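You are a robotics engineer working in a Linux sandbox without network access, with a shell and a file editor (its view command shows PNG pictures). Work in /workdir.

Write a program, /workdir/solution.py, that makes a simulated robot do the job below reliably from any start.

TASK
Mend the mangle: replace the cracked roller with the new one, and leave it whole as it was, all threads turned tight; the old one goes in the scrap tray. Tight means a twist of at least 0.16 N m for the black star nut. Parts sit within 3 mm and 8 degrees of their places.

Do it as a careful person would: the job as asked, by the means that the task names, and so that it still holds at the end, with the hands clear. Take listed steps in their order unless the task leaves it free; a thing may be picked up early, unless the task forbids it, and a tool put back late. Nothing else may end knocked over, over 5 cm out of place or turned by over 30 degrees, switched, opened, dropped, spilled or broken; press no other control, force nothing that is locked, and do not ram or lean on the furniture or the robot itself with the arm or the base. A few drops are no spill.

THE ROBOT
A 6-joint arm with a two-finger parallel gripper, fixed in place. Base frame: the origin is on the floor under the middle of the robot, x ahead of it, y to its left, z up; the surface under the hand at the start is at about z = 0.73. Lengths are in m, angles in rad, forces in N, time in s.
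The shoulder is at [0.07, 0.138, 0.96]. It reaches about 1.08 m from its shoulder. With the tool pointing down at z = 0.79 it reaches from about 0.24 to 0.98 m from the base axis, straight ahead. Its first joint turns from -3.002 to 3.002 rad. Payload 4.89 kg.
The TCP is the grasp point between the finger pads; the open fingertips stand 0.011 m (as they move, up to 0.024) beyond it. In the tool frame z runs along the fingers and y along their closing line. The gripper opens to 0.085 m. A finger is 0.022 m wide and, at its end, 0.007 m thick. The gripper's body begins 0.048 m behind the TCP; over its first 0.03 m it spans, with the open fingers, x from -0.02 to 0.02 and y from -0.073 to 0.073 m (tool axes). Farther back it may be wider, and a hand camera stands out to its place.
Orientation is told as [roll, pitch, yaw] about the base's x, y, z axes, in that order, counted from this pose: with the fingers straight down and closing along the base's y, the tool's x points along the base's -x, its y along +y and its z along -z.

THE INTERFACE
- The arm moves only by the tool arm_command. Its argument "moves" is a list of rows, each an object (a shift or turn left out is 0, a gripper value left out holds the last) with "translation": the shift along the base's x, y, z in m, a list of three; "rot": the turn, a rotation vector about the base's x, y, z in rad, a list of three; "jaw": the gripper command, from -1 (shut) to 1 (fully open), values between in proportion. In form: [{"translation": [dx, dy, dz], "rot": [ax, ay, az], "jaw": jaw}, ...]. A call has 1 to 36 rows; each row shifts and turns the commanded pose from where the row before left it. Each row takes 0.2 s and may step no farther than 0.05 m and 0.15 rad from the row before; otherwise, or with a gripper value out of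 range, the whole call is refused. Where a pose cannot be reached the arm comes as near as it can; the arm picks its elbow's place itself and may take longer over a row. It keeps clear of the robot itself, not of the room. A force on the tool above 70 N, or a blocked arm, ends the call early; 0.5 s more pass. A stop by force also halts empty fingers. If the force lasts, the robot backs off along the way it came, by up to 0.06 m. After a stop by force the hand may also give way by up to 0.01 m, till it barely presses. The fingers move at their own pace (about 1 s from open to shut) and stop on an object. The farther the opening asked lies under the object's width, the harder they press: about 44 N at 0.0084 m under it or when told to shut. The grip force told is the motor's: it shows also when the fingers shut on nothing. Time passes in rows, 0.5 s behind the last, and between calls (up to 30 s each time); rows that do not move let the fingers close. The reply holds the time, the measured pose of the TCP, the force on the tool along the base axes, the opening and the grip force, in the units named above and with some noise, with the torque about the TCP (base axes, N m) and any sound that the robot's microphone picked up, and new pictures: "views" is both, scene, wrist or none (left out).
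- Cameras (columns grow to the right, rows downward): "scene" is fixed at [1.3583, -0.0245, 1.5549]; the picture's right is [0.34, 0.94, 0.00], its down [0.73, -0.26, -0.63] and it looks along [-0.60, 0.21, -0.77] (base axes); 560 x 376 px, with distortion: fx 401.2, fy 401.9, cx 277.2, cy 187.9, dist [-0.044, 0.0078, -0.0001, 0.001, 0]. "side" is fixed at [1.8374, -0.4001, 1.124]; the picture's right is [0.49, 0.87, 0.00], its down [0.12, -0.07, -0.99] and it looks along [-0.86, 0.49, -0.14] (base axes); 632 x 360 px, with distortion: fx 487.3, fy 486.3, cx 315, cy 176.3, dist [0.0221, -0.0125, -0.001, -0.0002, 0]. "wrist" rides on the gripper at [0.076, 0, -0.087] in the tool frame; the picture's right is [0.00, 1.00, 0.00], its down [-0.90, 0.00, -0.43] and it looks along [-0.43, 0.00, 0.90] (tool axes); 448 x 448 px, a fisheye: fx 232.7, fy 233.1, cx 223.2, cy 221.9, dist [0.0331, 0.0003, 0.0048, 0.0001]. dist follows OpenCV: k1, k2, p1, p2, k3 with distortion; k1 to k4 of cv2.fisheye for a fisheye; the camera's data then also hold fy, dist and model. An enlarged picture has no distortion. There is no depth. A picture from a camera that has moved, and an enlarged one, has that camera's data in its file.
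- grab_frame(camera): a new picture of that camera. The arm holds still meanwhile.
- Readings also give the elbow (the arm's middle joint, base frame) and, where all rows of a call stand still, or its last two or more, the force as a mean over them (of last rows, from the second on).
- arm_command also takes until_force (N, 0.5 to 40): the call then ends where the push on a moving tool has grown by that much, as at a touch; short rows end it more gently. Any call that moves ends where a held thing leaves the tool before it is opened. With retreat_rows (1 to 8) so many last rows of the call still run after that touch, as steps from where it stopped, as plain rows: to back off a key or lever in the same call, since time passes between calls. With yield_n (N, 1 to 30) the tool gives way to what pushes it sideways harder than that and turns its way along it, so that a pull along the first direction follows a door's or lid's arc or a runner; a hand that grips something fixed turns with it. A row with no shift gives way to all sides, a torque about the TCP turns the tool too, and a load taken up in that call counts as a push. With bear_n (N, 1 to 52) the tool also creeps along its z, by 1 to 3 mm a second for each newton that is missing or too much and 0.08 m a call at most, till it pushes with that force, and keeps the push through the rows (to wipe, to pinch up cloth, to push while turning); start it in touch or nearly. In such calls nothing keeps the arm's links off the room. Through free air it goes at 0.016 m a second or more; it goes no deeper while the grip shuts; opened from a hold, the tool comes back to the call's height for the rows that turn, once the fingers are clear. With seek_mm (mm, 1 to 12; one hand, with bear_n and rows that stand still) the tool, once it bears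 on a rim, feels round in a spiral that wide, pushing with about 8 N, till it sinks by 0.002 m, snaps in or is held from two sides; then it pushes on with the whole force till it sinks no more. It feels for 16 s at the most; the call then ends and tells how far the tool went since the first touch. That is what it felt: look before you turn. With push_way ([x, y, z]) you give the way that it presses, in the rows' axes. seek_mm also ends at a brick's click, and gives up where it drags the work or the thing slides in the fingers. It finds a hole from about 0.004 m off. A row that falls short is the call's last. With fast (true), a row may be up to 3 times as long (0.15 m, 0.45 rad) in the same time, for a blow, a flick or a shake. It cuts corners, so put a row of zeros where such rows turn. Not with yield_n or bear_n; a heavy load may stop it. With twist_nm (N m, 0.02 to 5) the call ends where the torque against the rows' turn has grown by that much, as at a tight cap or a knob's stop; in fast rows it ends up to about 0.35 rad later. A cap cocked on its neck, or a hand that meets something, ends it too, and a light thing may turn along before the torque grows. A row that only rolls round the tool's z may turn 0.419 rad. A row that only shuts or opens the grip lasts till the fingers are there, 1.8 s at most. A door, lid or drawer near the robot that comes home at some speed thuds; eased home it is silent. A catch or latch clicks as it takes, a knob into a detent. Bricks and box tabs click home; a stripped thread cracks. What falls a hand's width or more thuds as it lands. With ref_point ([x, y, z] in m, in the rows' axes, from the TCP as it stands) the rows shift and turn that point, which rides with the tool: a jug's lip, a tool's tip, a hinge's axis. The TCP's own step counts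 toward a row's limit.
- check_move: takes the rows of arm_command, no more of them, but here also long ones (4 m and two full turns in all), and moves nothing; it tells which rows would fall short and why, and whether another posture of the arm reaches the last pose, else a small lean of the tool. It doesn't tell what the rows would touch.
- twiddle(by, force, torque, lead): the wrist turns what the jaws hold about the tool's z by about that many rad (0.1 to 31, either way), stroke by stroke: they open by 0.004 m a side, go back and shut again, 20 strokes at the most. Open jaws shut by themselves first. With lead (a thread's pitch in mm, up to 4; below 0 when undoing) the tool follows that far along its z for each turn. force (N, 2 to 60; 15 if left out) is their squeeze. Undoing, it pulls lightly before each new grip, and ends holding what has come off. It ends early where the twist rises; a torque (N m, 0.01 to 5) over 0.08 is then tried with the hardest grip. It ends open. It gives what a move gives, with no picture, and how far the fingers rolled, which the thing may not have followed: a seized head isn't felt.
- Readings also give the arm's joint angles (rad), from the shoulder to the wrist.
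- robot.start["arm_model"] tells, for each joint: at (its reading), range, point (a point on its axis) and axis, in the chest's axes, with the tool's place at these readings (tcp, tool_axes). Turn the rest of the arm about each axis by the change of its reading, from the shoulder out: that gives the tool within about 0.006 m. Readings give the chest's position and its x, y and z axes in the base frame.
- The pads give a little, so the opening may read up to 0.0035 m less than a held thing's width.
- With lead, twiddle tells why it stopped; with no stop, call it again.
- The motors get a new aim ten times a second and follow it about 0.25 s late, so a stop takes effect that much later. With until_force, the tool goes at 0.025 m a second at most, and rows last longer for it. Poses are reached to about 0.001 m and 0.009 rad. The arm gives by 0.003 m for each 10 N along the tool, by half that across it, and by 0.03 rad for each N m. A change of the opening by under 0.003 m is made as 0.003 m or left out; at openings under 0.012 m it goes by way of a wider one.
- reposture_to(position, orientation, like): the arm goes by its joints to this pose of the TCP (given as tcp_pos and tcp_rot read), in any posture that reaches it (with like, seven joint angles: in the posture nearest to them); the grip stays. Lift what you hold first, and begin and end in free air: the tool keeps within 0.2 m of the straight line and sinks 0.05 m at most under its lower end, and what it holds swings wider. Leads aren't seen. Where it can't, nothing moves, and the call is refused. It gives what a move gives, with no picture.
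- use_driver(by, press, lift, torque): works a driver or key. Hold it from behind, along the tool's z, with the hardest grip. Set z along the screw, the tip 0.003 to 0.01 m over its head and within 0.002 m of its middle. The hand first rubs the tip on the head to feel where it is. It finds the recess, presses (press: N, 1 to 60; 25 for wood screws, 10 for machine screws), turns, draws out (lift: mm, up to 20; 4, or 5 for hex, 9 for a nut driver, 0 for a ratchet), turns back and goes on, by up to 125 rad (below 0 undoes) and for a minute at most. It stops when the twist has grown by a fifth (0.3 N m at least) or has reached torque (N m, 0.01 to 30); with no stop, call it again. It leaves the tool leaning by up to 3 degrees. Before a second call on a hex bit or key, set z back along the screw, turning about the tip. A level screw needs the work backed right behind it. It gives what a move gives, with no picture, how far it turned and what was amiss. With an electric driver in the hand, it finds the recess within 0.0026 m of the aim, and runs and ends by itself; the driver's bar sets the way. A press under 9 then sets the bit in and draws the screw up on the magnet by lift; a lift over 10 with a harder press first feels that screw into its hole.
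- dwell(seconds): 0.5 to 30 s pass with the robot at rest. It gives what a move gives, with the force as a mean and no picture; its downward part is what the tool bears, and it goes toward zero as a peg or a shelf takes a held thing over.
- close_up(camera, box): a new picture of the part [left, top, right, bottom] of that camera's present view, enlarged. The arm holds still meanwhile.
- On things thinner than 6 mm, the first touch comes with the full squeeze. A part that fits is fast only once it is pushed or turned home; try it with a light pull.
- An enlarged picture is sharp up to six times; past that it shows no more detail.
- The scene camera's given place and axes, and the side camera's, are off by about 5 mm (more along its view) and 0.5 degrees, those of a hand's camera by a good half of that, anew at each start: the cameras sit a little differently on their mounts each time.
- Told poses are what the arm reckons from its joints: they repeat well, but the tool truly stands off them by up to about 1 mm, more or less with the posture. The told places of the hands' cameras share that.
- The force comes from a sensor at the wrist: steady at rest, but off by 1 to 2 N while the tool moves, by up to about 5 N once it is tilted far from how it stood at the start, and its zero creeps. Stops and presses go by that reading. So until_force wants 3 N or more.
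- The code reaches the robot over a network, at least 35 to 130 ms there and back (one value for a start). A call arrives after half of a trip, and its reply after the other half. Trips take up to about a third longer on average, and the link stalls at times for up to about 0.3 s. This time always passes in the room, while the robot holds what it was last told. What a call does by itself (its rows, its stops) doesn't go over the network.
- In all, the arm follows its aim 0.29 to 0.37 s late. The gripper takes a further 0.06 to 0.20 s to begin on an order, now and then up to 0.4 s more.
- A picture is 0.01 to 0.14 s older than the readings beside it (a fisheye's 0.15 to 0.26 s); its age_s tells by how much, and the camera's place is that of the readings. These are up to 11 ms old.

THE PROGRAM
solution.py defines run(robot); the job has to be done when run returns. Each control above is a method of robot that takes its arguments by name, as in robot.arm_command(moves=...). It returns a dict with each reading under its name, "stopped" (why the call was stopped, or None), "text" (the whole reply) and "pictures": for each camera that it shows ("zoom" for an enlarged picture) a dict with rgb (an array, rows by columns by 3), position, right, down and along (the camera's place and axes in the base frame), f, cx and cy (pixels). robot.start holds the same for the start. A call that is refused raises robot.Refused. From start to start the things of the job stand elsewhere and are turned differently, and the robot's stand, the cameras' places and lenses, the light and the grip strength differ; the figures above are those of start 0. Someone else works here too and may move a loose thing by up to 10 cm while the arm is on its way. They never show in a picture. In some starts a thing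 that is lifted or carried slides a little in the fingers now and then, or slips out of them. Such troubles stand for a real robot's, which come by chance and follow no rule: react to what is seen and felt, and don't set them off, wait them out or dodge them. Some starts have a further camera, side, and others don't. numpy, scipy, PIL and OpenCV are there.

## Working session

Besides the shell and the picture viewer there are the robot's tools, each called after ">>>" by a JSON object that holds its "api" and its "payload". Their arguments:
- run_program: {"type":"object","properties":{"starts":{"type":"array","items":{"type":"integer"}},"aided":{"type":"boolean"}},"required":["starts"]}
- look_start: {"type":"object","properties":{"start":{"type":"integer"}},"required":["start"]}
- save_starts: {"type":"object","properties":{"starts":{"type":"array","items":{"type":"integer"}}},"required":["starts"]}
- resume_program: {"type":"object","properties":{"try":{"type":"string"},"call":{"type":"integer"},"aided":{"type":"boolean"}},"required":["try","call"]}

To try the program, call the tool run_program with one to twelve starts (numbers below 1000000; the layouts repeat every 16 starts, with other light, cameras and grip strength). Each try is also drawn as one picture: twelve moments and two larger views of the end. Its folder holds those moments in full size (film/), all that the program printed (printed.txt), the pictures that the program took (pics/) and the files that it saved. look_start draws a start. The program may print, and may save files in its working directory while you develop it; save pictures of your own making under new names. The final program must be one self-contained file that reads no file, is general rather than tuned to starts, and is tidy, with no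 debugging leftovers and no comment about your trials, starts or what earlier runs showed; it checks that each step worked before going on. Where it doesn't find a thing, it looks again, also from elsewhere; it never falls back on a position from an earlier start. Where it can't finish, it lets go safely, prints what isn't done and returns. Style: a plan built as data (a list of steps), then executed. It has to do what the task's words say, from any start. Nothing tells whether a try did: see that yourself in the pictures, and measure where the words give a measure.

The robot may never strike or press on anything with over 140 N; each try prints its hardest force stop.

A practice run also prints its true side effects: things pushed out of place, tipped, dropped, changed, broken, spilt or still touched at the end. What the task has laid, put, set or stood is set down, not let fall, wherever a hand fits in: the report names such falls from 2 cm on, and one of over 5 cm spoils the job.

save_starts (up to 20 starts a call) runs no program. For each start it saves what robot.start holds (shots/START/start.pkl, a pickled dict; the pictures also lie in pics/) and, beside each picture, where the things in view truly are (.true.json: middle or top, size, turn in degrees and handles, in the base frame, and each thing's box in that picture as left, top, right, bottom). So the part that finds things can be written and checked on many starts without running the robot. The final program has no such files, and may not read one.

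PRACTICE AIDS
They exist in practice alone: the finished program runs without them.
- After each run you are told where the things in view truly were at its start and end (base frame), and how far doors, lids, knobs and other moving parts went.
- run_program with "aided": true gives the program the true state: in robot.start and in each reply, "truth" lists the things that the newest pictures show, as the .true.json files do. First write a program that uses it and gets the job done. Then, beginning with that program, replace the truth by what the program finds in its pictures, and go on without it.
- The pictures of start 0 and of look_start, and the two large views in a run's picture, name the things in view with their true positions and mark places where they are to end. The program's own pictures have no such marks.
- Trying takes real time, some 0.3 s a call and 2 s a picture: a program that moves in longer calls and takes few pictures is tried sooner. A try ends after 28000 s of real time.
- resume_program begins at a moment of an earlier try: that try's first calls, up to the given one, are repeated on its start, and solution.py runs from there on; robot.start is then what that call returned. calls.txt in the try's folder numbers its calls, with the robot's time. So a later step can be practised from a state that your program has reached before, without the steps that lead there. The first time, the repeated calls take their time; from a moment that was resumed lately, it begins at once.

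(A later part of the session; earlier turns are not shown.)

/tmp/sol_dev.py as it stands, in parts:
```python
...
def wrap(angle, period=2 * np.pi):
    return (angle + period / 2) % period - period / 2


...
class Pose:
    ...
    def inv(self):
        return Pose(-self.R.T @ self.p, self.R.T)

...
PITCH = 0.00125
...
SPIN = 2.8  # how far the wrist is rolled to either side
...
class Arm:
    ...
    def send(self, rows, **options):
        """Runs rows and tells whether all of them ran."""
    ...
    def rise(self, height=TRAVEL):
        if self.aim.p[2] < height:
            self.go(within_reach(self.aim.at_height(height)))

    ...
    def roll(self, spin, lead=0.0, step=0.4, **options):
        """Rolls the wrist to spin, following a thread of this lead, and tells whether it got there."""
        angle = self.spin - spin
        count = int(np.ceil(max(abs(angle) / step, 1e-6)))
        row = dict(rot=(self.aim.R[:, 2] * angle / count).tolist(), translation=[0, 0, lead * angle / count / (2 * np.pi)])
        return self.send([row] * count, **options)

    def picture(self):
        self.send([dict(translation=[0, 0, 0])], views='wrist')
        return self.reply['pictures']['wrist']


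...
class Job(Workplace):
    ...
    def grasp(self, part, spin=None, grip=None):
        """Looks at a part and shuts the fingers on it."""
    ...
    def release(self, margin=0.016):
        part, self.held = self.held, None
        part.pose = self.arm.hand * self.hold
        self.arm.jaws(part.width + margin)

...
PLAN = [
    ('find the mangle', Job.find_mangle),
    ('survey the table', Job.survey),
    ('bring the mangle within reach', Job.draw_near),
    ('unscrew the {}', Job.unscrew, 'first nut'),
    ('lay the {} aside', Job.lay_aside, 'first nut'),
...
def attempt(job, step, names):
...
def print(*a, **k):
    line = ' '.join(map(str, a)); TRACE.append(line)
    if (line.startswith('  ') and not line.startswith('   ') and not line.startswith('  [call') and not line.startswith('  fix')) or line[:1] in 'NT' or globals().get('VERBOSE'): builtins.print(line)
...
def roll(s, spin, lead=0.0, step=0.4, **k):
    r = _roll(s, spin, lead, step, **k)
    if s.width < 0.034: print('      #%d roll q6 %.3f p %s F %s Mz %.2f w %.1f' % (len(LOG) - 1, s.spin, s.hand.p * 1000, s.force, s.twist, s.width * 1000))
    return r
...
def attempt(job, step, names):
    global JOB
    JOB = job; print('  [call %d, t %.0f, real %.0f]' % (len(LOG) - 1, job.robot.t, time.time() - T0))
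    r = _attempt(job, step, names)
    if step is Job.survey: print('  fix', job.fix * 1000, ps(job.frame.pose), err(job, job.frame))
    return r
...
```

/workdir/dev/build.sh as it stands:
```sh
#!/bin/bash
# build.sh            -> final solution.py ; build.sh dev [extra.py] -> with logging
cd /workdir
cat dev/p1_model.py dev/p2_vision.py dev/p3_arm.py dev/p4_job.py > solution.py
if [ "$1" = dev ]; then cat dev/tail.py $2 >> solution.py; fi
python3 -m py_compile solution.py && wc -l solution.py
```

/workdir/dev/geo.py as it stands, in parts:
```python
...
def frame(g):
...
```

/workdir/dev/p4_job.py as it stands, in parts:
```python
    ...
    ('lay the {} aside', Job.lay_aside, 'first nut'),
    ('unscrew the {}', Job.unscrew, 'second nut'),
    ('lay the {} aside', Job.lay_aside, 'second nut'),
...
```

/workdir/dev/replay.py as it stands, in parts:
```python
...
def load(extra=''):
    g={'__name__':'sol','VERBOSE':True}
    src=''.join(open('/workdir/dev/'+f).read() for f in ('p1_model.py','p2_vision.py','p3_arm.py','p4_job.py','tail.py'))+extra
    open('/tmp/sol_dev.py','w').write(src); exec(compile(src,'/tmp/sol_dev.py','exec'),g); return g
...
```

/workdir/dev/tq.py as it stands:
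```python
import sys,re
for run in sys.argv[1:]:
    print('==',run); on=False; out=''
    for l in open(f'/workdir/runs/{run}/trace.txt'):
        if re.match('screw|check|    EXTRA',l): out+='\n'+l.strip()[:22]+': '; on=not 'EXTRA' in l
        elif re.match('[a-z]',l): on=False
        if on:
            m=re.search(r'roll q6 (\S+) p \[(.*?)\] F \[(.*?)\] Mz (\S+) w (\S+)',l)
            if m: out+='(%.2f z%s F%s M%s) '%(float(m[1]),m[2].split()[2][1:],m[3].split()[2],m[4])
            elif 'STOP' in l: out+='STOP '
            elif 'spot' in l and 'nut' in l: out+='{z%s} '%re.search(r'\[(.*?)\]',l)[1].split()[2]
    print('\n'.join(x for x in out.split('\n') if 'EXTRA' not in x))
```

>>> {"api": "run_program", "payload": {"starts": [5,14,2,6,7,4], "aided": true}}

```text
start 5: the program ran to its end; ended at 470 s after 304 calls; force stops 0; side effects: none; picture: runs/015_start5/film.png
truly, at the start (base frame, m): mangle middle [0.787, 0.152, 0.795], turned 0.0 degrees; new roller middle [0.882, 0.385, 0.757], turned -31.0 degrees; pressure block middle [0.669, 0.151, 0.813], turned 0.0 degrees; pressure block middle [0.859, 0.152, 0.812], turned 0.0 degrees; wooden spring bar middle [0.764, 0.152, 0.832], turned 0.0 degrees; black star nut middle [0.644, 0.151, 0.846], turned 0.0 degrees; black star nut middle [0.884, 0.152, 0.846], turned 0.0 degrees; cracked roller middle [0.764, 0.151, 0.79], turned 0.0 degrees; scrap tray top [0.51, 0.52, 0.734], turned -57.0 degrees
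truly, at the end (base frame, m): mangle middle [0.786, 0.152, 0.795], turned 0.0 degrees; new roller middle [0.882, 0.385, 0.757], turned -31.0 degrees; pressure block middle [0.669, 0.152, 0.813], turned 0.0 degrees; pressure block middle [0.859, 0.153, 0.812], turned 0.0 degrees; wooden spring bar middle [0.734, 0.272, 0.736], turned 0.0 degrees; black star nut middle [0.644, 0.151, 0.846], turned 92.0 degrees; black star nut middle [0.884, 0.032, 0.738], turned 58.0 degrees; cracked roller middle [0.764, 0.151, 0.79], turned 0.0 degrees; scrap tray top [0.51, 0.52, 0.734], turned -57.0 degrees; roller cradle middle [0.882, 0.385, 0.739], turned -31.0 degrees; scrap tray middle [0.51, 0.52, 0.745], turned -57.0 degrees
The mangle is mended.
  the arm was stopped (stopped in row 4: the held thing left the tool; the commanded pose is now the measured one)
  the spring bar has slipped out
  [end call 304, t 470, real 697]

start 14: the program ran to its end; ended at 284 s after 154 calls; force stops 0; side effects: none; picture: runs/015_start14/film.png
truly, at the start (base frame, m): mangle middle [0.476, -0.637, 0.795], turned -74.0 degrees; new roller middle [0.678, -0.54, 0.757], turned -82.0 degrees; pressure block middle [0.442, -0.524, 0.813], turned -74.0 degrees; pressure block middle [0.496, -0.706, 0.812], turned -74.0 degrees; wooden spring bar middle [0.47, -0.615, 0.832], turned -74.0 degrees; black star nut middle [0.435, -0.5, 0.846], turned -74.0 degrees; black star nut middle [0.503, -0.73, 0.846], turned -74.0 degrees; cracked roller middle [0.469, -0.615, 0.79], turned -74.0 degrees; scrap tray top [0.553, -0.214, 0.734], turned -105.0 degrees; scrap tray middle [0.553, -0.214, 0.745], turned -105.0 degrees
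truly, at the end (base frame, m): mangle middle [0.476, -0.637, 0.795], turned -74.0 degrees; new roller middle [0.678, -0.54, 0.757], turned -82.0 degrees; pressure block middle [0.443, -0.524, 0.813], turned -74.0 degrees; pressure block middle [0.496, -0.706, 0.812], turned -74.0 degrees; wooden spring bar middle [0.47, -0.615, 0.832], turned -74.0 degrees; black star nut middle [0.344, -0.302, 0.738], turned -106.0 degrees; black star nut middle [0.503, -0.73, 0.846], turned -74.0 degrees; cracked roller middle [0.469, -0.615, 0.79], turned -74.0 degrees; scrap tray top [0.553, -0.214, 0.734], turned -105.0 degrees; roller cradle middle [0.678, -0.54, 0.739], turned -82.0 degrees; scrap tray middle [0.553, -0.214, 0.745], turned -105.0 degrees
The mangle is mended.
  the first nut does not come down onto its place
  the arm was stopped (stopped in row 3: the held thing left the tool; the commanded pose is now the measured one)
  the first nut has slipped out
  the first nut does not come down onto its place
  the first nut does not come down onto its place
  the first nut is not seen in the fingers
  the first nut is not seen in the fingers
  the first nut is not seen in the fingers
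  the first nut is not seen in the fingers
  the first nut is not seen in the fingers
  the first nut is not seen in the fingers
  the first nut is not seen in the fingers
  the first nut is not seen in the fingers
  the first nut is not seen in the fingers
  the first nut is not seen in the fingers
  the first nut is not seen in the fingers
  the first nut is not seen in the fingers
  the first nut is not seen in the fingers
  the first nut is not seen in the fingers
  the first nut is not seen in the fingers
  the first nut is not seen in the fingers
Traceback (most recent call last):
  File "solution.py", line 1255, in run
    if 'extra' in globals(): extra(JOB)
                             ~~~~~^^^^^
  File "solution.py", line 1317, in extra
    [bare, fine, slow][k // 2](job)
    ~~~~~~~~~~~~~~~~~~~~~~~~~~^^^^^
  File "solution.py", line 1296, in bare
    to(job, n1, 20); tr(job)
    ~~^^^^^^^^^^^^^
  File "solution.py", line 1281, in to
    n = int(np.ceil(abs(a - A[nut]) / step)); return steps(job, nut, [(a - A[nut]) / n] * n, stop, tag='to')
                                                     ~~~~~^^^^^^^^^^^^^^^^^^^^^^^^^^^^^^^^^^^^^^^^^^^^^^^^^^
  File "solution.py", line 1275, in steps
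    if abs(arm.spin + d) > 2.9: regrip(job, nut, np.sign(d)); out.append('R')
                                ~~~~~~^^^^^^^^^^^^^^^^^^^^^^
  File "solution.py", line 1271, in regrip
    s = job.arm.spin; job.regrip(nut, s - sign * np.pi / 3 * int((sign * s + 2.85) / (np.pi / 3)))
                      ~~~~~~~~~~^^^^^^^^^^^^^^^^^^^^^^^^^^^^^^^^^^^^^^^^^^^^^^^^^^^^^^^^^^^^^^^^^^
  File "solution.py", line 1035, in regrip
    self.mind_grip()
    ~~~~~~~~~~~~~~^^
  File "solution.py", line 729, in mind_grip
    raise Trouble(f'the {part.name} has slipped out')
<run_path>.Trouble: the first nut has slipped out

  [end call 154, t 284, real 401]

start 2: the program ran to its end; ended at 530 s after 472 calls; force stops 0; side effects: none; picture: runs/015_start2/film.png
truly, at the start (base frame, m): mangle middle [0.758, 0.091, 0.795], turned -54.0 degrees; new roller middle [0.812, 0.298, 0.757], turned -65.0 degrees; pressure block middle [0.69, 0.187, 0.813], turned -54.0 degrees; pressure block middle [0.8, 0.032, 0.812], turned -54.0 degrees; wooden spring bar middle [0.746, 0.11, 0.832], turned -54.0 degrees; black star nut middle [0.676, 0.207, 0.846], turned -54.0 degrees; black star nut middle [0.815, 0.012, 0.846], turned -54.0 degrees; cracked roller middle [0.745, 0.109, 0.79], turned -54.0 degrees; scrap tray top [0.459, 0.462, 0.734], turned -27.0 degrees
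truly, at the end (base frame, m): mangle middle [0.758, 0.091, 0.795], turned -55.0 degrees; new roller middle [0.812, 0.298, 0.757], turned -65.0 degrees; pressure block middle [0.691, 0.187, 0.813], turned -55.0 degrees; pressure block middle [0.801, 0.032, 0.812], turned -55.0 degrees; wooden spring bar middle [0.746, 0.11, 0.832], turned -55.0 degrees; black star nut middle [0.676, 0.207, 0.846], turned -142.0 degrees; black star nut middle [0.815, 0.012, 0.848], turned -144.0 degrees; cracked roller middle [0.745, 0.109, 0.79], turned -55.0 degrees; scrap tray top [0.459, 0.462, 0.734], turned -27.0 degrees; roller cradle middle [0.812, 0.298, 0.739], turned -65.0 degrees; mangle leaflet middle [0.939, 0.465, 0.863], turned -41.0 degrees; scrap tray middle [0.459, 0.462, 0.745], turned -27.0 degrees
The mangle is mended.
  [end call 472, t 530, real 1108]

start 6: the program ran to its end; ended at 494 s after 438 calls; force stops 0; side effects: none; picture: runs/015_start6/film.png
truly, at the start (base frame, m): mangle middle [0.498, 0.638, 0.795], turned 32.0 degrees; new roller middle [0.472, 0.83, 0.757], turned 3.0 degrees; pressure block middle [0.399, 0.575, 0.813], turned 32.0 degrees; pressure block middle [0.56, 0.676, 0.812], turned 32.0 degrees; wooden spring bar middle [0.479, 0.627, 0.832], turned 32.0 degrees; black star nut middle [0.378, 0.562, 0.846], turned 32.0 degrees; black star nut middle [0.581, 0.69, 0.846], turned 32.0 degrees; cracked roller middle [0.479, 0.625, 0.79], turned 32.0 degrees; scrap tray top [0.138, 0.714, 0.734], turned -20.0 degrees
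truly, at the end (base frame, m): mangle middle [0.498, 0.638, 0.795], turned 32.0 degrees; new roller middle [0.472, 0.83, 0.757], turned 3.0 degrees; pressure block middle [0.399, 0.576, 0.813], turned 32.0 degrees; pressure block middle [0.56, 0.677, 0.812], turned 32.0 degrees; wooden spring bar middle [0.479, 0.627, 0.832], turned 32.0 degrees; black star nut middle [0.378, 0.562, 0.846], turned -65.0 degrees; black star nut middle [0.581, 0.69, 0.848], turned -57.0 degrees; cracked roller middle [0.48, 0.626, 0.79], turned 32.0 degrees; scrap tray top [0.138, 0.714, 0.734], turned -20.0 degrees; scrap tray middle [0.138, 0.714, 0.745], turned -20.0 degrees; roller cradle middle [0.472, 0.83, 0.739], turned 3.0 degrees
truly, parts that move: airer winch crank turns from 0 (shut) to 1440 (open) degrees: 0 at the start, 0 to 0 on the way, 0 at the end
The mangle is mended.
  [end call 438, t 494, real 1074]

start 7: the program ran to its end; ended at 363 s after 293 calls; force stops 0; side effects: none; picture: runs/015_start7/film.png
truly, at the start (base frame, m): mangle middle [0.387, -0.575, 0.795], turned -141.0 degrees; new roller middle [0.603, -0.668, 0.757], turned -138.0 degrees; pressure block middle [0.479, -0.501, 0.813], turned -141.0 degrees; pressure block middle [0.33, -0.62, 0.812], turned -141.0 degrees; wooden spring bar middle [0.405, -0.561, 0.832], turned -141.0 degrees; black star nut middle [0.498, -0.486, 0.846], turned -141.0 degrees; black star nut middle [0.311, -0.636, 0.846], turned -141.0 degrees; cracked roller middle [0.404, -0.56, 0.79], turned -141.0 degrees; scrap tray top [0.73, -0.307, 0.734], turned -130.0 degrees
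truly, at the end (base frame, m): mangle middle [0.387, -0.575, 0.795], turned -141.0 degrees; new roller middle [0.603, -0.668, 0.757], turned -138.0 degrees; pressure block middle [0.478, -0.501, 0.813], turned -141.0 degrees; pressure block middle [0.33, -0.62, 0.812], turned -141.0 degrees; wooden spring bar middle [0.404, -0.56, 0.831], turned -141.0 degrees; black star nut middle [0.498, -0.486, 0.846], turned 138.0 degrees; black star nut middle [0.311, -0.636, 0.845], turned 160.0 degrees; cracked roller middle [0.404, -0.56, 0.79], turned -141.0 degrees; scrap tray top [0.73, -0.307, 0.734], turned -130.0 degrees; roller cradle middle [0.603, -0.668, 0.739], turned -138.0 degrees
The mangle is mended.
  [end call 293, t 363, real 770]

start 4: the program ran to its end; ended at 318 s after 284 calls; force stops 0; side effects: none; picture: runs/015_start4/film.png
truly, at the start (base frame, m): mangle middle [0.709, 0.163, 0.795], turned -64.0 degrees; new roller middle [0.852, 0.302, 0.757], turned -38.0 degrees; pressure block middle [0.657, 0.268, 0.813], turned -64.0 degrees; pressure block middle [0.741, 0.098, 0.812], turned -64.0 degrees; wooden spring bar middle [0.7, 0.183, 0.832], turned -64.0 degrees; black star nut middle [0.646, 0.29, 0.846], turned -64.0 degrees; black star nut middle [0.752, 0.075, 0.846], turned -64.0 degrees; cracked roller middle [0.699, 0.183, 0.79], turned -64.0 degrees; scrap tray top [0.516, 0.458, 0.734], turned -63.0 degrees
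truly, at the end (base frame, m): mangle middle [0.709, 0.162, 0.795], turned -64.0 degrees; new roller middle [0.852, 0.302, 0.757], turned -38.0 degrees; pressure block middle [0.657, 0.268, 0.812], turned -64.0 degrees; pressure block middle [0.741, 0.098, 0.813], turned -64.0 degrees; wooden spring bar middle [0.699, 0.183, 0.831], turned -64.0 degrees; black star nut middle [0.645, 0.29, 0.845], turned -127.0 degrees; black star nut middle [0.752, 0.075, 0.846], turned -127.0 degrees; cracked roller middle [0.699, 0.183, 0.79], turned -64.0 degrees; scrap tray top [0.516, 0.458, 0.734], turned -63.0 degrees; roller cradle middle [0.852, 0.302, 0.739], turned -38.0 degrees; scrap tray middle [0.516, 0.458, 0.745], turned -63.0 degrees; mangle leaflet middle [1.019, 0.473, 0.863], turned -50.0 degrees; airer winch crank middle [0.834, 0.579, 1.155], turned to 0.0 degrees (shut 0.0, open 1440.0)
truly, parts that move: airer winch crank turns from 0 (shut) to 1440 (open) degrees: 0 at the start, 0 to 0 on the way, 0 at the end
The mangle is mended.
  [end call 284, t 318, real 664]
```

```bash
cd /workdir; for s in 5 2 7; do echo "=== $s"; grep '^X' runs/015_start$s/trace.txt | sed -e "s/'//g; s/first nut/n1/; s/second nut/n2/" | cut -c3-330; done
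```

```text
=== 5
to n1 0.00 -> 20.00: 3 4 R 3 3 R 3 R 1 2 R 2 | F -0.1 z 865.3
   truth [(p, 813, 5), (p, 812, 5), (w, 736, 0), (b, 850, 0), (b, 738, 0)] tcp 865.3 F -0.3
push -0.003 n1 20.00 -> 20.01: 2 3 2 -4 -3 -3 | F 6.1 z 865.3
push -0.003 n1 20.01 -> 20.01: 3 1 3 -3 -5 -3 | F 13.6 z 865.2
push -0.003 n1 20.01 -> 20.01: 1 3 4 -6 -4 -5 | F 19.7 z 865.1
push 0.012 n1 20.01 -> 20.00: 3 3 3 -4 -4 -2 | F -9.9 z 865.2
push -0.003 n1 20.00 -> 20.00: 2 3 3 -4 -4 -4 | F -0.7 z 865.2
to n1 20.00 -> 33.00: R 2 1 R 2 3 R 2 | F 2.1 z 862.1
   truth [(p, 813, 5), (p, 812, 5), (w, 736, 0), (b, 847, 0), (b, 738, 0)] tcp 862.1 F 1.9
to n1 33.00 -> 37.79: 2 1 2 2 2 2 2 3 1 R 2 3 2 2 2 23 43 | F -0.7 z 860.7
   truth [(p, 813, 5), (p, 812, 5), (w, 736, 0), (b, 846, 0), (b, 738, 0)] tcp 860.7 F -0.9
more n1 37.79 -> 38.02: 39 35 27 27 22 29 38 50 | F -0.5 z 860.7
break n1 38.02 -> 37.44: 31 4 -18 -31 -30 -31 -31 -31 -31 -29 -28 -27 -23 -19 -15 -12 -10 -6 -2 -3 | F 2.4 z 860.8
   truth [(p, 813, 5), (p, 812, 5), (w, 736, 0), (b, 846, 0), (b, 738, 0)] tcp 860.8 F 2.1
=== 2
to n2 0.00 -> -11.00: -1 -3 R -2 -3 R -3 | F 0.1 z 867.7
to n1 0.00 -> -11.00: -4 -3 R -3 -3 R -3 | F 1.2 z 867.6
run in n1 -11.00 -> 1.84 -0.3
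sig n1 1.84 -> 1.97: 7 26 44 | F 0.2 z 866.8
   truth [(p, 813, 1), (p, 812, 1), (w, 832, 1), (b, 846, 0), (b, 848, 0)] tcp 866.8 F 0.5
break n1 1.97 -> 1.39: 37 4 -27 -30 -26 -26 -2 -2 -3 -4 -2 -5 -4 -2 -4 -2 -2 -1 -3 -2 | F -0.2 z 866.9
to n1 1.39 -> 0.48: -1 | F 1.2 z 867.2
to n1 0.48 -> 1.69: 2 3 3 2 2 | F 0.6 z 866.8
up to 0.08 n1 1.69 -> 2.40: 4 3 4 3 3 2 2 3 3 3 3 4 3 1 1 3 3 4 3 4 3 2 3 3 3 4 2 3 2 1 3 2 4 3 3 4 2 3 3 0 3 3 2 4 3 2 3 3 4 2 4 3 4 3 2 1 3 3 R 4 4 | F 0.3 z 867.0
   truth [(p, 813, 1), (p, 812, 1), (w, 832, 1), (b, 846, 0), (b, 848, 0)] tcp 867.0 F 0.3
break n1 2.40 -> 1.81: -1 -1 -1 -1 -2 -3 -3 -3 -2 -2 -2 -4 -2 -2 -2 -3 -2 -2 -1 R -4 | F 0.3 z 867.1
to n1 1.81 -> 0.48: -2 | F 0.1 z 867.5
to n1 0.48 -> 1.68: 4 4 3 3 3 | F 0.1 z 867.3
up to 0.14 n1 1.68 -> 2.41: 3 4 4 4 4 4 4 4 3 2 3 3 3 3 3 5 2 1 4 2 2 4 3 3 2 4 3 3 2 4 3 0 2 2 2 -3 3 5 5 5 2 3 4 3 3 3 3 2 3 4 4 4 2 2 4 3 3 3 R 3 4 | F -0.8 z 867.3
   truth [(p, 813, 1), (p, 812, 1), (w, 832, 1), (b, 846, 0), (b, 848, 0)] tcp 867.3 F -0.5
break n1 2.41 -> 1.82: -2 0 -2 -1 0 -2 -4 -2 -2 -2 0 -1 -1 -1 -2 -2 -2 -2 -2 R -3 | F 2.6 z 867.9
to n1 1.82 -> 0.48: -3 | F 0.3 z 868.2
to n1 0.48 -> 1.69: 4 4 3 2 5 | F 0.3 z 867.8
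up to 0.20 n1 1.69 -> 2.42: 4 4 4 4 5 5 4 4 2 2 3 4 2 3 4 5 -1 4 4 4 3 5 5 4 4 4 3 5 5 2 3 2 4 4 3 5 5 5 4 4 4 4 4 3 3 4 4 3 3 3 5 4 5 4 4 4 4 R 4 4 4 | F 2.1 z 868.3
   truth [(p, 813, 1), (p, 812, 1), (w, 832, 1), (b, 846, 0), (b, 848, 0)] tcp 868.3 F 2.2
break n1 2.42 -> 1.82: -1 -2 -1 -1 -3 -2 -1 -3 -2 -3 -3 -2 -2 -2 -2 -4 -3 -2 -3 R -1 | F -0.3 z 867.8
to n1 1.82 -> 0.48: -2 | F -0.1 z 867.9
to n1 0.48 -> 1.68: 6 4 3 4 4 | F -0.4 z 867.6
up to 0.40 n1 1.68 -> 2.41: 5 5 5 4 5 4 4 0 4 3 4 2 3 4 2 4 3 4 5 4 4 5 4 5 4 3 3 3 4 4 4 5 6 5 4 2 4 4 3 4 3 4 3 4 4 3 4 3 5 4 4 4 5 2 3 4 3 R 4 4 5 | F -0.5 z 868.2
   truth [(p, 813, 1), (p, 812, 1), (w, 832, 1), (b, 846, 0), (b, 848, 0)] tcp 868.2 F -0.7
break n1 2.41 -> 1.81: -2 -2 -2 -3 -3 -2 -1 -2 -3 -2 -3 0 -2 -2 -2 -3 0 -2 -1 0 | F -0.3 z 868.3
=== 7
   truth [(p, 813, 3), (p, 812, 3), (w, 832, 3), (b, 846, 0), (b, 846, 0)] tcp 905.0 F -1.1
to n1 0.00 -> 8.99: 5 5 4 5 5 6 5 4 4 3 5 5 4 5 5 6 5 -2 4 5 3 4 4 4 5 5 5 5 5 5 4 5 5 4 4 5 4 4 5 4 5 4 5 4 5 3 4 4 5 4 5 6 5 5 R 4 5 6 4 5 5 5 5 5 6 7 7 7 6 7 7 8 7 7 7 8 10 10 10 13 12 14 14 26 19 21 23 26 26 28 29 | F -1.3 z 864.0
   truth [(p, 813, 0), (p, 812, 0), (w, 831, 0), (b, 846, 0), (b, 845, 0)] tcp 864.0 F -1.1
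to n2 0.00 -> 3.29: 12 9 10 12 12 11 9 11 10 10 11 11 11 11 10 10 12 11 12 12 10 10 10 11 12 13 13 12 13 14 14 12 35 | F -0.7 z 864.4
   truth [(p, 813, 0), (p, 812, 0), (w, 831, 0), (b, 846, 0), (b, 845, 0)] tcp 864.4 F -1.0
cycle n1 8.99 -> 9.36: 33 38 32 32 26 19 19 30 38 48 | F -0.3 z 864.0
   truth [(p, 813, 0), (p, 812, 0), (w, 831, 0), (b, 846, 0), (b, 845, 0)] tcp 864.0 F -0.7
cycle n2 3.29 -> 3.46: 24 11 25 40 56 | F -0.6 z 864.6
   truth [(p, 813, 0), (p, 812, 0), (w, 831, 0), (b, 846, 0), (b, 845, 0)] tcp 864.6 F -0.5
cycle n1 9.36 -> 9.39: 51 | F -0.3 z 863.3
   truth [(p, 813, 0), (p, 812, 0), (w, 831, 0), (b, 846, 0), (b, 845, 0)] tcp 863.3 F -0.4
cycle n2 3.46 -> 3.65: 15 13 22 37 53 | F -1.0 z 863.3
   truth [(p, 813, 0), (p, 812, 0), (w, 831, 0), (b, 846, 0), (b, 845, 0)] tcp 863.3 F -0.4
break n2 3.65 -> 1.88: 6 -3 -3 -3 -4 -4 -3 -3 -1 -3 -4 -6 -5 -5 -4 -8 -8 -8 R -7 -9 -9 -8 -7 -7 -6 -7 | F -1.2 z 863.6
   truth [(p, 813, 0), (p, 812, 0), (w, 831, 0), (b, 846, 0), (b, 845, 0)] tcp 863.6 F -1.0
break n1 9.39 -> 7.60: -7 -6 -9 -4 -5 -5 -3 -4 -6 -6 -8 -12 -5 -4 -14 -19 -20 -21 -18 -18 -17 -13 -11 -8 -8 -5 | F -1.7 z 862.6
   truth [(p, 813, 0), (p, 812, 0), (w, 831, 0), (b, 846, 0), (b, 845, 0)] tcp 862.6 F -1.2
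```

```bash
cd /workdir; for s in 4; do echo "=== $s"; grep '^X' runs/015_start$s/trace.txt | sed -e "s/'//g; s/first nut/n1/; s/second nut/n2/" | cut -c3-330; done; echo == 6;  grep '^X' runs/015_start6/trace.txt | sed -e "s/'//g; s/first nut/n1/; s/second nut/n2/" | cut -c3-230 | grep -v '^to\|truth'; python3 - <<'E'
import pickle,glob,numpy as np
for f in sorted(glob.glob('runs/01[2345]_*/log.pkl')):
    L=pickle.load(open(f,'rb')); g=[r['grasp_force'] for n,k,r in L if 'grasp_force' in r and r['grasp_force']>15]
    print(f.split('/')[1][-10:], '%.0f'%np.median(g), end=' | ')
E
python3 dev/tq.py 012_start18 012_start19 012_start20 012_start22 012_start25 | sed -e 's/(2\.[78][0-9][^)]*)/s/g; s/ z[0-9.]* F[-0-9.]* / /g' | cut -c1-420
```

```text
=== 4
   truth [(p, 813, 3), (p, 812, 3), (w, 832, 3), (b, 846, 0), (b, 846, 0)] tcp 905.1 F -1.1
to n1 0.00 -> 8.89: 5 6 5 4 4 6 6 4 4 5 5 5 4 4 4 5 4 5 4 5 3 3 3 3 4 4 3 4 2 3 4 3 3 2 5 4 2 4 3 3 4 2 4 2 5 4 4 3 3 2 7 4 4 1 R 4 5 6 5 4 7 6 7 5 3 5 7 5 7 7 6 7 8 8 7 9 8 10 12 10 12 13 17 18 20 21 23 26 29 32 | F -1.0 z 863.9
   truth [(p, 812, 0), (p, 813, 0), (w, 831, 0), (b, 845, 0), (b, 846, 0)] tcp 863.9 F -1.1
to n2 0.00 -> 2.89: 7 11 8 9 8 9 8 8 7 10 8 9 7 8 7 8 10 7 9 8 9 10 8 9 10 10 10 9 32 | F -0.3 z 864.5
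   truth [(p, 812, 0), (p, 813, 0), (w, 831, 0), (b, 845, 0), (b, 846, 0)] tcp 864.5 F -0.7
cycle n1 8.89 -> 9.11: 26 29 31 44 45 46 | F -0.3 z 862.2
   truth [(p, 812, 0), (p, 813, 0), (w, 831, 0), (b, 845, 0), (b, 846, 0)] tcp 862.2 F -0.3
cycle n2 2.89 -> 2.91: 67 | F -0.7 z 864.0
   truth [(p, 812, 0), (p, 813, 0), (w, 831, 0), (b, 845, 0), (b, 846, 0)] tcp 864.0 F -0.4
cycle n1 9.11 -> 9.45: 28 25 23 17 26 29 34 43 47 | F -0.2 z 862.0
   truth [(p, 812, 0), (p, 813, 0), (w, 831, 0), (b, 845, 0), (b, 846, 0)] tcp 862.0 F 1.5
cycle n2 2.91 -> 2.93: 66 | F -0.1 z 863.7
   truth [(p, 812, 0), (p, 813, 0), (w, 831, 0), (b, 845, 0), (b, 846, 0)] tcp 863.7 F -0.2
break n2 2.93 -> 1.16: 33 5 -2 -2 -1 0 -3 -1 -2 -2 -2 -3 -3 -4 R -4 -6 -5 -7 -5 -6 -4 -7 -8 -7 -6 -8 | F 0.1 z 864.2
   truth [(p, 812, 0), (p, 813, 0), (w, 831, 0), (b, 845, 0), (b, 846, 0)] tcp 864.2 F -0.2
break n1 9.45 -> 7.65: -8 -6 -4 -9 -6 -7 -4 -5 -8 -6 -17 -15 -13 -14 -19 -17 -16 -17 -14 -14 -14 -11 -9 -6 -4 -5 | F -0.5 z 861.9
   truth [(p, 812, 0), (p, 813, 0), (w, 831, 0), (b, 845, 0), (b, 846, 0)] tcp 861.9 F -0.7
== 6
run in n1 -11.01 -> 1.86 -0.3
sig n1 1.86 -> 1.88: 58 | F -0.2 z 866.9
break n1 1.88 -> 1.30: 28 4 -22 -26 -29 -30 -30 -29 -28 -30 -3 -2 -2 -3 -4 -4 -3 -5 -3 -3 | F -0.2 z 867.0
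up to 0.08 n1 1.60 -> 2.32: 4 3 4 2 4 4 3 3 3 2 2 2 2 2 1 4 3 3 4 3 3 2 3 3 4 3 3 3 3 4 3 2 2 4 2 2 2 -3 2 -4 2 3 2 2 2 3 3 2 -2 4 -1 3 4 2 2 2 2 2 2 2 | F -0.1 z 866.8
break n1 2.32 -> 1.73: -3 -3 -4 -4 -4 -3 -4 -3 -3 -4 -2 -2 -3 -4 -3 -4 -3 -3 -4 -4 | F 0.0 z 866.9
up to 0.14 n1 1.59 -> 2.32: 4 2 4 2 2 2 -3 2 2 -3 2 5 3 4 4 4 5 -2 2 0 3 2 4 3 4 2 2 3 3 3 -1 3 0 2 3 2 4 4 3 2 3 0 0 1 1 2 -1 2 2 1 1 1 2 -3 1 1 2 2 1 1 | F 0.2 z 866.8
break n1 2.32 -> 1.72: -3 -3 -4 -2 -2 -4 -4 -3 -3 -4 -4 -3 -3 -2 -3 -4 -3 -4 -3 -4 | F 0.2 z 866.9
up to 0.20 n1 1.59 -> 2.32: 1 2 2 1 2 3 2 2 2 2 1 1 1 1 1 2 1 0 1 2 -1 2 2 3 2 1 1 1 3 2 1 2 1 1 1 2 1 1 2 2 4 2 4 3 3 3 4 4 3 2 2 4 4 4 3 3 3 3 3 1 | F 0.1 z 866.8
break n1 2.32 -> 1.72: -2 -4 -5 -4 -4 -5 -5 -4 -4 -4 -2 -3 -5 -3 -5 -3 -3 -2 -3 -3 | F 0.0 z 866.9
up to 0.40 n1 1.59 -> 2.32: 3 2 1 1 3 2 1 1 2 1 3 3 2 2 2 1 2 1 3 2 3 2 2 3 2 3 2 2 2 2 0 2 2 2 3 3 2 3 2 3 2 2 2 2 2 2 2 2 2 2 2 4 3 3 2 2 0 1 2 2 | F 0.0 z 866.7
break n1 2.32 -> 1.72: -4 -4 -3 -2 -3 -3 -4 -4 -3 -5 -4 -4 -1 -3 -3 -3 -4 -3 0 -3 | F -0.2 z 866.8
12_start18 38 | 12_start19 38 | 12_start20 41 | 12_start21 43 | 12_start22 38 | 12_start23 40 | 12_start24 37 | 12_start25 41 | 13_start14 37 | 013_start2 45 | 013_start5 44 | 013_start6 35 | 14_start14 37 | 014_start2 45 | 014_start4 40 | 014_start5 44 | 014_start6 35 | 014_start7 43 | 15_start14 37 | 015_start2 45 | 015_start4 40 | 015_start5 44 | 015_start6 35 | 015_start7 43 | == 012_start18

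screw the first nut do: {z852.5} s s s s s s s STOP (1.80 M-0.31) (0.03 M0.49) (0.05 M0.56) {z842.7} 
screw the second nut d: {z853.} s s s s s s s STOP (1.16 M-0.13) (0.04 M0.17) (0.09 M0.17) (0.14 M0.16) (0.19 M0.14) (0.24 M0.18) (0.28 M0.17) (0.33 M0.18) (0.37 M0.18) (0.41 M0.15) (0.46 M0.21) (0.50 M0.19) (0.55 M0.18) (0.59 M0.22) (0.62 M0.24) (0.65 M0.23) (0.69 M0.26) (0.72 M0.26) (0.75 M0.27) (0.77 M0.22) (0.81 M0.25) (0.83 M0.30) (0.85 M0.30) (0.87 M0.29) (0.89 M0.30) (0.91 M0.29) (0.94 M0.31) (0.96 M0.32) {z84
check that the first n: {z843.} (0.04 M0.52) (0.06 M0.58) {z842.9} 
== 012_start19

screw the first nut do: {z852.6} s s s s s s s STOP (1.52 M-0.33) (0.04 M0.15) (0.09 M0.11) (0.14 M0.29) (0.17 M0.41) (0.18 M0.46) {z843.1} 
screw the second nut d: {z853.2} s s s s s s s STOP (1.44 M-0.17) (0.04 M0.36) (0.07 M0.32) {z844.1} 
check that the first n: {z843.2} (0.05 M0.25) (0.07 M0.32) (0.09 M0.43) {z842.9} 
== 012_start20

screw the first nut do: {z852.4} s s s s s s s STOP (1.38 M-0.30) (0.04 M0.56) (0.06 M0.56) {z843.1} 
screw the second nut d: {z852.9} s s s s s s s STOP (2.66 M-0.07) (0.05 M0.11) (0.11 M0.13) (0.17 M0.16) (0.21 M0.13) (0.27 M0.15) (0.32 M0.20) (0.36 M0.17) (0.40 M0.17) (0.45 M0.19) (0.49 M0.18) (0.53 M0.24) (0.56 M0.21) (0.60 M0.19) (0.64 M0.20) (0.68 M0.22) (0.72 M0.26) (0.74 M0.25) (0.78 M0.28) (0.80 M0.26) (0.83 M0.26) (0.86 M0.26) (0.89 M0.25) (0.92 M0.23) (0.95 M0.27) (0.98 M0.31) (0.99 M0.30) (1.01 M0.27) (1.
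check that the first n: {z843.4} (0.02 M0.57) (0.04 M0.54) {z843.} 
== 012_start22

screw the first nut do: {z852.4} s s s s s s s STOP (1.66 M-0.29) (0.04 M0.29) (0.05 M0.33) (0.07 M0.41) {z843.1} 
screw the second nut d: {z852.5} s s s s s s s STOP (1.34 M-0.10) (0.04 M0.17) (0.09 M0.18) (0.14 M0.16) (0.18 M0.17) (0.23 M0.17) (0.28 M0.19) (0.32 M0.19) (0.36 M0.19) (0.40 M0.20) (0.44 M0.21) (0.48 M0.22) (0.51 M0.21) (0.55 M0.23) (0.58 M0.24) (0.61 M0.27) (0.64 M0.28) (0.67 M0.28) (0.69 M0.26) (0.72 M0.27) (0.74 M0.27) (0.77 M0.29) (0.79 M0.30) (0.82 M0.26) (0.84 M0.31) (0.86 M0.27) (0.89 M0.28) (0.91 M0.30) (0.
check that the first n: {z843.6} (0.05 M0.35) (0.07 M0.45) {z843.6} 
== 012_start25

screw the first nut do: {z853.8} s s s s s s s STOP (1.62 M-0.32) (0.04 M0.17) (0.08 M0.31) (0.10 M0.39) {z844.6} 
screw the second nut d: {z853.6} s s s s s s s STOP s (0.05 M0.11) (0.10 M0.15) (0.15 M0.15) (0.20 M0.15) (0.25 M0.17) (0.30 M0.16) (0.34 M0.18) (0.39 M0.20) (0.42 M0.18) (0.47 M0.18) (0.52 M0.16) (0.56 M0.21) (0.61 M0.20) (0.64 M0.21) (0.68 M0.21) (0.72 M0.23) (0.75 M0.24) (0.78 M0.24) (0.81 M0.26) (0.84 M0.26) (0.87 M0.25) (0.90 M0.29) (0.92 M0.27) (0.95 M0.32) (0.97 M0.28) (0.99 M0.24) (1.03 M0.34) (1.04 M0.27) (1
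check that the first n: {z844.7} (0.05 M0.19) (0.09 M0.35) (0.11 M0.43) {z844.2} 
```

```bash
cd /workdir
cat > dev/x_lib.py <<'E'
A = {}; S = {}
def P(*a): TRACE.append('X ' + ' '.join(map(str, a)))
def tr(job):
    job.arm.picture(); t = job.robot.truth; f = job.frame.pose.inv()
    t = sorted([x for x in t if x['name'][:5] in ('black', 'woode', 'press') and 'centre' in x], key=lambda x: job.sgn * f(x['centre'])[0])
    P('   truth', ' '.join('%s%d/%d' % (x['name'][:1], round(x['centre'][2] * 1000) - 800, x['yaw'] if x['name'][0] == 'b' else x['tilt']) for x in t), [x['foot_top_z'] for x in t if x['name'][0] == 'w'])
def ends(job):
    job.arm.picture(); m = [x for x in job.robot.truth if x['name'] == 'mangle'][0]
    job.sgn = np.sign(job.frame.pose.inv()(m['centre'])[0]); N, C = job.nuts[::int(job.sgn)]; N.tag, C.tag = 'N', 'C'; return N, C
def same(s, want): return want + wrap(s - want, np.pi / 3)
def hold(job, nut, spin):
    if job.held is nut: return
    if job.held: S[job.held] = job.arm.spin; job.release(); job.arm.rise()
    job.grasp(nut, same(S[nut], spin) if nut in S else spin)
def regrip(job, nut, sign): job.regrip(nut, same(job.arm.spin, -2.35 * sign))
def steps(job, nut, seq, stop=9, tag=''):
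    arm = job.arm; hold(job, nut, -2.0 * np.sign(seq[0])); out = []; a0 = A[nut]; sg = np.sign(seq[0])
    for d in seq:
        if abs(arm.spin + d) > 2.9: regrip(job, nut, np.sign(d)); out.append('R')
        s = arm.spin; arm.roll(s + d, PITCH) if abs(d) > 0.03 else arm.send([dict(rot=[0, 0, -d])]); A[nut] += arm.spin - s; out.append('%.0f' % (arm.twist * 100))
        if sg * arm.twist > stop: break
    P(tag, nut.tag, '%.2f -> %.2f:' % (a0, A[nut]), ' '.join(out))
    return sg * arm.twist > stop
def to(job, nut, a, step=2.3, stop=9):
    n = int(np.ceil(abs(a - A[nut]) / step)); return steps(job, nut, [(a - A[nut]) / n] * n, stop, tag='to')
def run_in(job, nut):
    arm = job.arm; hold(job, nut, -2.3); a0 = A[nut]
    for k in range(6):
        if arm.spin > 0: regrip(job, nut, 1)
        s = arm.spin; ok = arm.roll(SPIN, PITCH, 0.16, twist_nm=0.15); A[nut] += arm.spin - s
        if not ok: break
    P('run in', nut.tag, '%.2f -> %.2f' % (a0, A[nut]), arm.twist)
def do(job, items):
    for words, step, *names in items: print(words.format(*names)); attempt(job, step, names)
BR = [-0.012] * 12 + [-0.06] * 8
E
cat > dev/x_exp3.py <<'E'
PLAN[3:] = []
def alone(job, n):
    to(job, n, 4.5, 1.0); steps(job, n, [0.07] * 100, 0.36, 'alone'); tr(job); steps(job, n, BR, tag='break'); steps(job, n, [0.07] * 30, 0.36, 'again'); tr(job)
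def finish(job, order):
    for k in range(2):
        for n in order: steps(job, n, [0.03] * 40, 0.45, 'cycle')
    tr(job)
    for n in order: steps(job, n, [-0.012] * 14, 0.25, 'test'); steps(job, n, [0.03] * 20, 0.45, 'back')
    tr(job); steps(job, order[0], BR, tag='break'); tr(job)
def extra(job):
    k = int(np.argmin([abs(job.home.p[1] - y) for y in (0.152, -0.615, 0.109, 0.626, -0.56, 0.183)]))
    N, C = ends(job); A[N] = A[C] = 0
    for n in (N, C): to(job, n, 5.3, 0.25, 0.3)
    tr(job)
    if k < 2:
        a, b = (N, C) if k else (C, N)
        to(job, b, -12); alone(job, a); to(job, a, -12); alone(job, b)
        to(job, a, 3); steps(job, a, [0.07] * 100, 0.42, 'second'); finish(job, (b, a))
    else:
        lead = (0, 2.2, 1.1, -1.0)[k - 2]; done = set()
        for level in np.arange(4.8, 12, 0.4):
            for n in (C, N):
                goal = level + lead * (n is C)
                if n not in done and goal > A[n] + 0.05 and to(job, n, goal, 0.07, 0.42): done.add(n)
            if len(done) == 2: break
        finish(job, (C, N))
    job.release(); job.arm.rise()
E
dev/build.sh dev "dev/x_lib.py dev/x_exp3.py"; grep -v '^      #[0-9]* roll' runs/015_start14/trace.txt | sed -n '/lay the first nut aside/,+32p' | cut -c1-190;  grep -v '^      #[0-9]* roll' runs/015_start5/trace.txt | sed -n '/lay the spring bar aside/,+22p' | cut -c1-190
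```

```text
1321 solution.py
lay the first nut aside
  [call 56, t 128, real 202]
    #59 held first nut 0.52 n8 [  1.2   0.  -22.1] y-79.8 l[0.2 1.6] moved [ 0.6  0.  -0.9] ERR [ 0.7  0.3 -0.9] yaw 1.8 tilt 0
    #61 held first nut 0.49 n124 [  7.   -0.3 -27.4] y-80.7 l[  0.2 -11.4] moved [ 5.9 -0.3 -5.3] ERR [ 3.9  5.7 -7.2] yaw 1.2 tilt 2
    #64 held first nut 0.55 n4 [  6.6  -0.4 -27.5] y-80.4 l[  0.3 -11.4] moved [-0.4 -0.2 -0.1] ERR [ 2.4  4.  -8.1] yaw 1.6 tilt 11
  the first nut does not come down onto its place
    #67 held first nut 0.56 n4 [  6.5  -0.5 -27.6] y-80.3 l[  0.3 -11.3] moved [-0.2 -0.1 -0.1] ERR [ 2.6  4.1 -8.1] yaw 1.4 tilt 11
      #68 t146 STOP stopped in row 3: the held thing left the tool; the commanded pose is now the measured one  F[0.3, 0.0, -0.4] z0.8064
  the arm was stopped (stopped in row 3: the held thing left the tool; the commanded pose is now the measured one)
  the first nut has slipped out
    #73 spot first nut MISSED 0.34/0.14 n8 [ 330.4 -444.3  738. ] y-13.6 l[0. 0.]  0.2s
    #79 spot first nut ok 0.46/0.06 n14 [ 242.1 -547.4  737.7] y-23.4 l[-0.   0.3]  1.3s
    #81 spot first nut ok 0.56/0.00 n4 [ 238.7 -546.9  737.8] y-30.2 l[0.1 0.4]  0.1s
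    #83 spot first nut ok 0.42/0.06 n8 [ 239.8 -548.   737.7] y-18.2 l[0.1 0.6]  0.2s
    #89 held first nut 0.51 n12 [ -1.    0.2 -19.8] y-132.5 l[  0.1 -11.4] moved [-0.7  0.2 -0.3] ERR [ 4.7  4.1 -0.4] yaw -3.1 tilt 180
    #91 held first nut 0.50 n72 [  5.2   0.1 -24.7] y-122.7 l[ -1.2 -25.7] moved [ 6.2 -0.1 -4.9] ERR [ 1.3  0.3 -5.4] yaw 5.9 tilt 169
      #93 t193 STOP stopped in row 16: the force on the tool changed by as much as was asked; the commanded po  F[0.7, 0.8, 1.3] z0.7627
    #94 held first nut 0.40 n124 [  1.5  -0.1 -23. ] y-71.6 l[  1.5 -16.2] moved [-3.7 -0.2  1.6] ERR [ 3.8  3.6 -1.7] yaw -5.4 tilt 155
  the first nut does not come down onto its place
    #97 held first nut 0.54 n12 [  4.5  -0.3 -23.5] y-65.8 l[ -1.4 -28.7] moved [ 3.  -0.1 -0.5] ERR [ 1.   1.4 -4.7] yaw 2.6 tilt 164
    #99 held first nut 0.55 n4 [  4.4  -0.2 -23.6] y-68.5 l[ -2.8 -28.7] moved [-0.2  0.1 -0. ] ERR [ 2.1  2.4 -4.1] yaw -2.3 tilt 152
      #101 t206 STOP stopped in row 15: the force on the tool changed by as much as was asked; the commanded po  F[0.3, 1.0, 0.8] z0.7627
    #102 held first nut 0.47 n124 [  5.   -0.6 -22.2] y-63.2 l[ -7.7 -38. ] moved [ 0.7 -0.4  1.3] ERR [ 1.2  0.8 -3.1] yaw 4.4 tilt 153
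  the first nut does not come down onto its place
unscrew the second nut
  [call 103, t 209, real 311]
    #106 held first nut 0.29 n124 [  5.   -0.6 -22.2] y-63.2 l[ -7.7 -38. ] moved [0. 0. 0.] ERR [-0.3 -4.6 36.6] yaw 25.7 tilt 0
  the first nut is not seen in the fingers
    #109 held first nut 0.29 n124 [  5.   -0.6 -22.2] y-63.2 l[ -7.7 -38. ] moved [0. 0. 0.] ERR [-0.3 -4.6 36.6] yaw 25.7 tilt 0
  the first nut is not seen in the fingers
    #113 held first nut 0.27 n124 [  5.   -0.6 -22.2] y-63.2 l[ -7.7 -38. ] moved [0. 0. 0.] ERR [-1.1 -5.5 36.8] yaw 25.7 tilt 0
  the first nut is not seen in the fingers
    #116 held first nut 0.20 n124 [  5.   -0.6 -22.2] y-63.2 l[ -7.7 -38. ] moved [0. 0. 0.] ERR [-1.1 -5.6 36.9] yaw 25.6 tilt 0
lay the spring bar aside
  [call 117, t 236, real 364]
    #120 spot mangle ok 0.62/0.00 n1 [764.5 152.6 730. ] y0.5 l[-0. -0.] ERR [0.5 0.6 0. ] yaw 0.5 tilt 0 0.1s
    #120 spot spring bar ok 0.88/0.00 n1 [764.7 153.2 831.8] y0.3 l[-0.3  0.2] ERR [ 0.7  0.2 -0.2] yaw 0.3 tilt 3 0.1s
      #126 t252 STOP stopped in row 4: the held thing left the tool; the commanded pose is now the measured one  F[0.0, 0.1, -0.2] z0.9053
  the arm was stopped (stopped in row 4: the held thing left the tool; the commanded pose is now the measured one)
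  the spring bar has slipped out
    #130 spot spring bar ok 0.88/0.12 n4 [726.8 257.4 736. ] y10.8 l[-1.4  0.1] ERR [0.8 0.4 0. ] yaw -0.2 tilt 0 0.4s
    #132 spot spring bar ok 0.91/0.00 n1 [726.8 257.3 736.3] y10.9 l[-1.2  0. ] ERR [0.8 0.3 0.3] yaw -0.1 tilt 0 0.0s
    #134 spot spring bar ok 0.94/0.00 n1 [726.4 257.6 736.3] y10.9 l[-1.1 -0.5] ERR [0.4 0.6 0.3] yaw -0.1 tilt 0 0.0s
    #140 held spring bar 0.77 n1 [ 11.4   0.3 -20.3] y-0.0 l[-0.  -0.7] moved [-0.2  0.3 -0.2] ERR [-0.3  0.6 -0.1] yaw -0.3 tilt 0
    #142 held spring bar 0.86 n1 [ 11.5   0.1 -20.3] y0.0 l[-0.  -0.6] moved [ 0.1 -0.2 -0.1] ERR [0.4 0.6 0.1] yaw 0.2 tilt 1
      #144 t276 STOP stopped in row 16: the force on the tool changed by as much as was asked; the commanded po  F[0.5, 0.1, 0.0] z0.7564
    #145 held spring bar 0.95 n1 [ 11.5   0.4 -20.3] y-0.0 l[-0.  -0.5] moved [-0.   0.3  0. ] ERR [-0.1  0.6  0.3] yaw 0.2 tilt 0
    #148 spot spring bar ok 0.95/0.00 n1 [734.9 272.6 736.1] y0.2 l[-0.2 -0.1] ERR [0.9 0.6 0.1] yaw 0.2 tilt 0 0.0s
  [call 148, t 280, real 418]
    #151 spot first nut ok 0.61/0.00 n4 [686.4  31.  735.8] y64.5 l[-0.2  0. ] ERR [ 1.4  0.  -2.2] yaw 5.5 tilt 0 0.1s
    #153 spot first nut ok 0.58/0.00 n4 [685.8  30.9 735.8] y56.0 l[-0.3 -0.1] ERR [ 0.8 -0.1 -2.2] yaw -3.0 tilt 0 0.1s
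    #159 held first nut 0.68 n4 [  0.3   0.3 -18.7] y64.8 l[-0.1 -0.5] moved [-0.   0.3  0. ] ERR [ 0.5  0.1 -1.9] yaw 1.2 tilt 0
    #159 spot mangle ok 0.60/0.00 n1 [764.3 152.  730. ] y0.3 l[-0. -0.] ERR [ 0.3 -0.   0. ] yaw 0.3 tilt 0 0.1s
    #161 held first nut 0.67 n4 [  0.5   0.3 -18.7] y63.5 l[-0.2 -0.7] moved [ 0.2 -0.   0. ] ERR [ 1.   0.4 -2.5] yaw 0.2 tilt 0
    #161 spot mangle ok 0.72/0.00 n1 [764.2 151.9 730. ] y0.2 l[-0. -0.] ERR [ 0.2 -0.1  0. ] yaw 0.2 tilt 0 0.1s
      #163 t302 STOP stopped in row 8: the force on the tool changed by as much as was asked; the commanded pos  F[0.2, 0.9, 0.4] z0.8704
```

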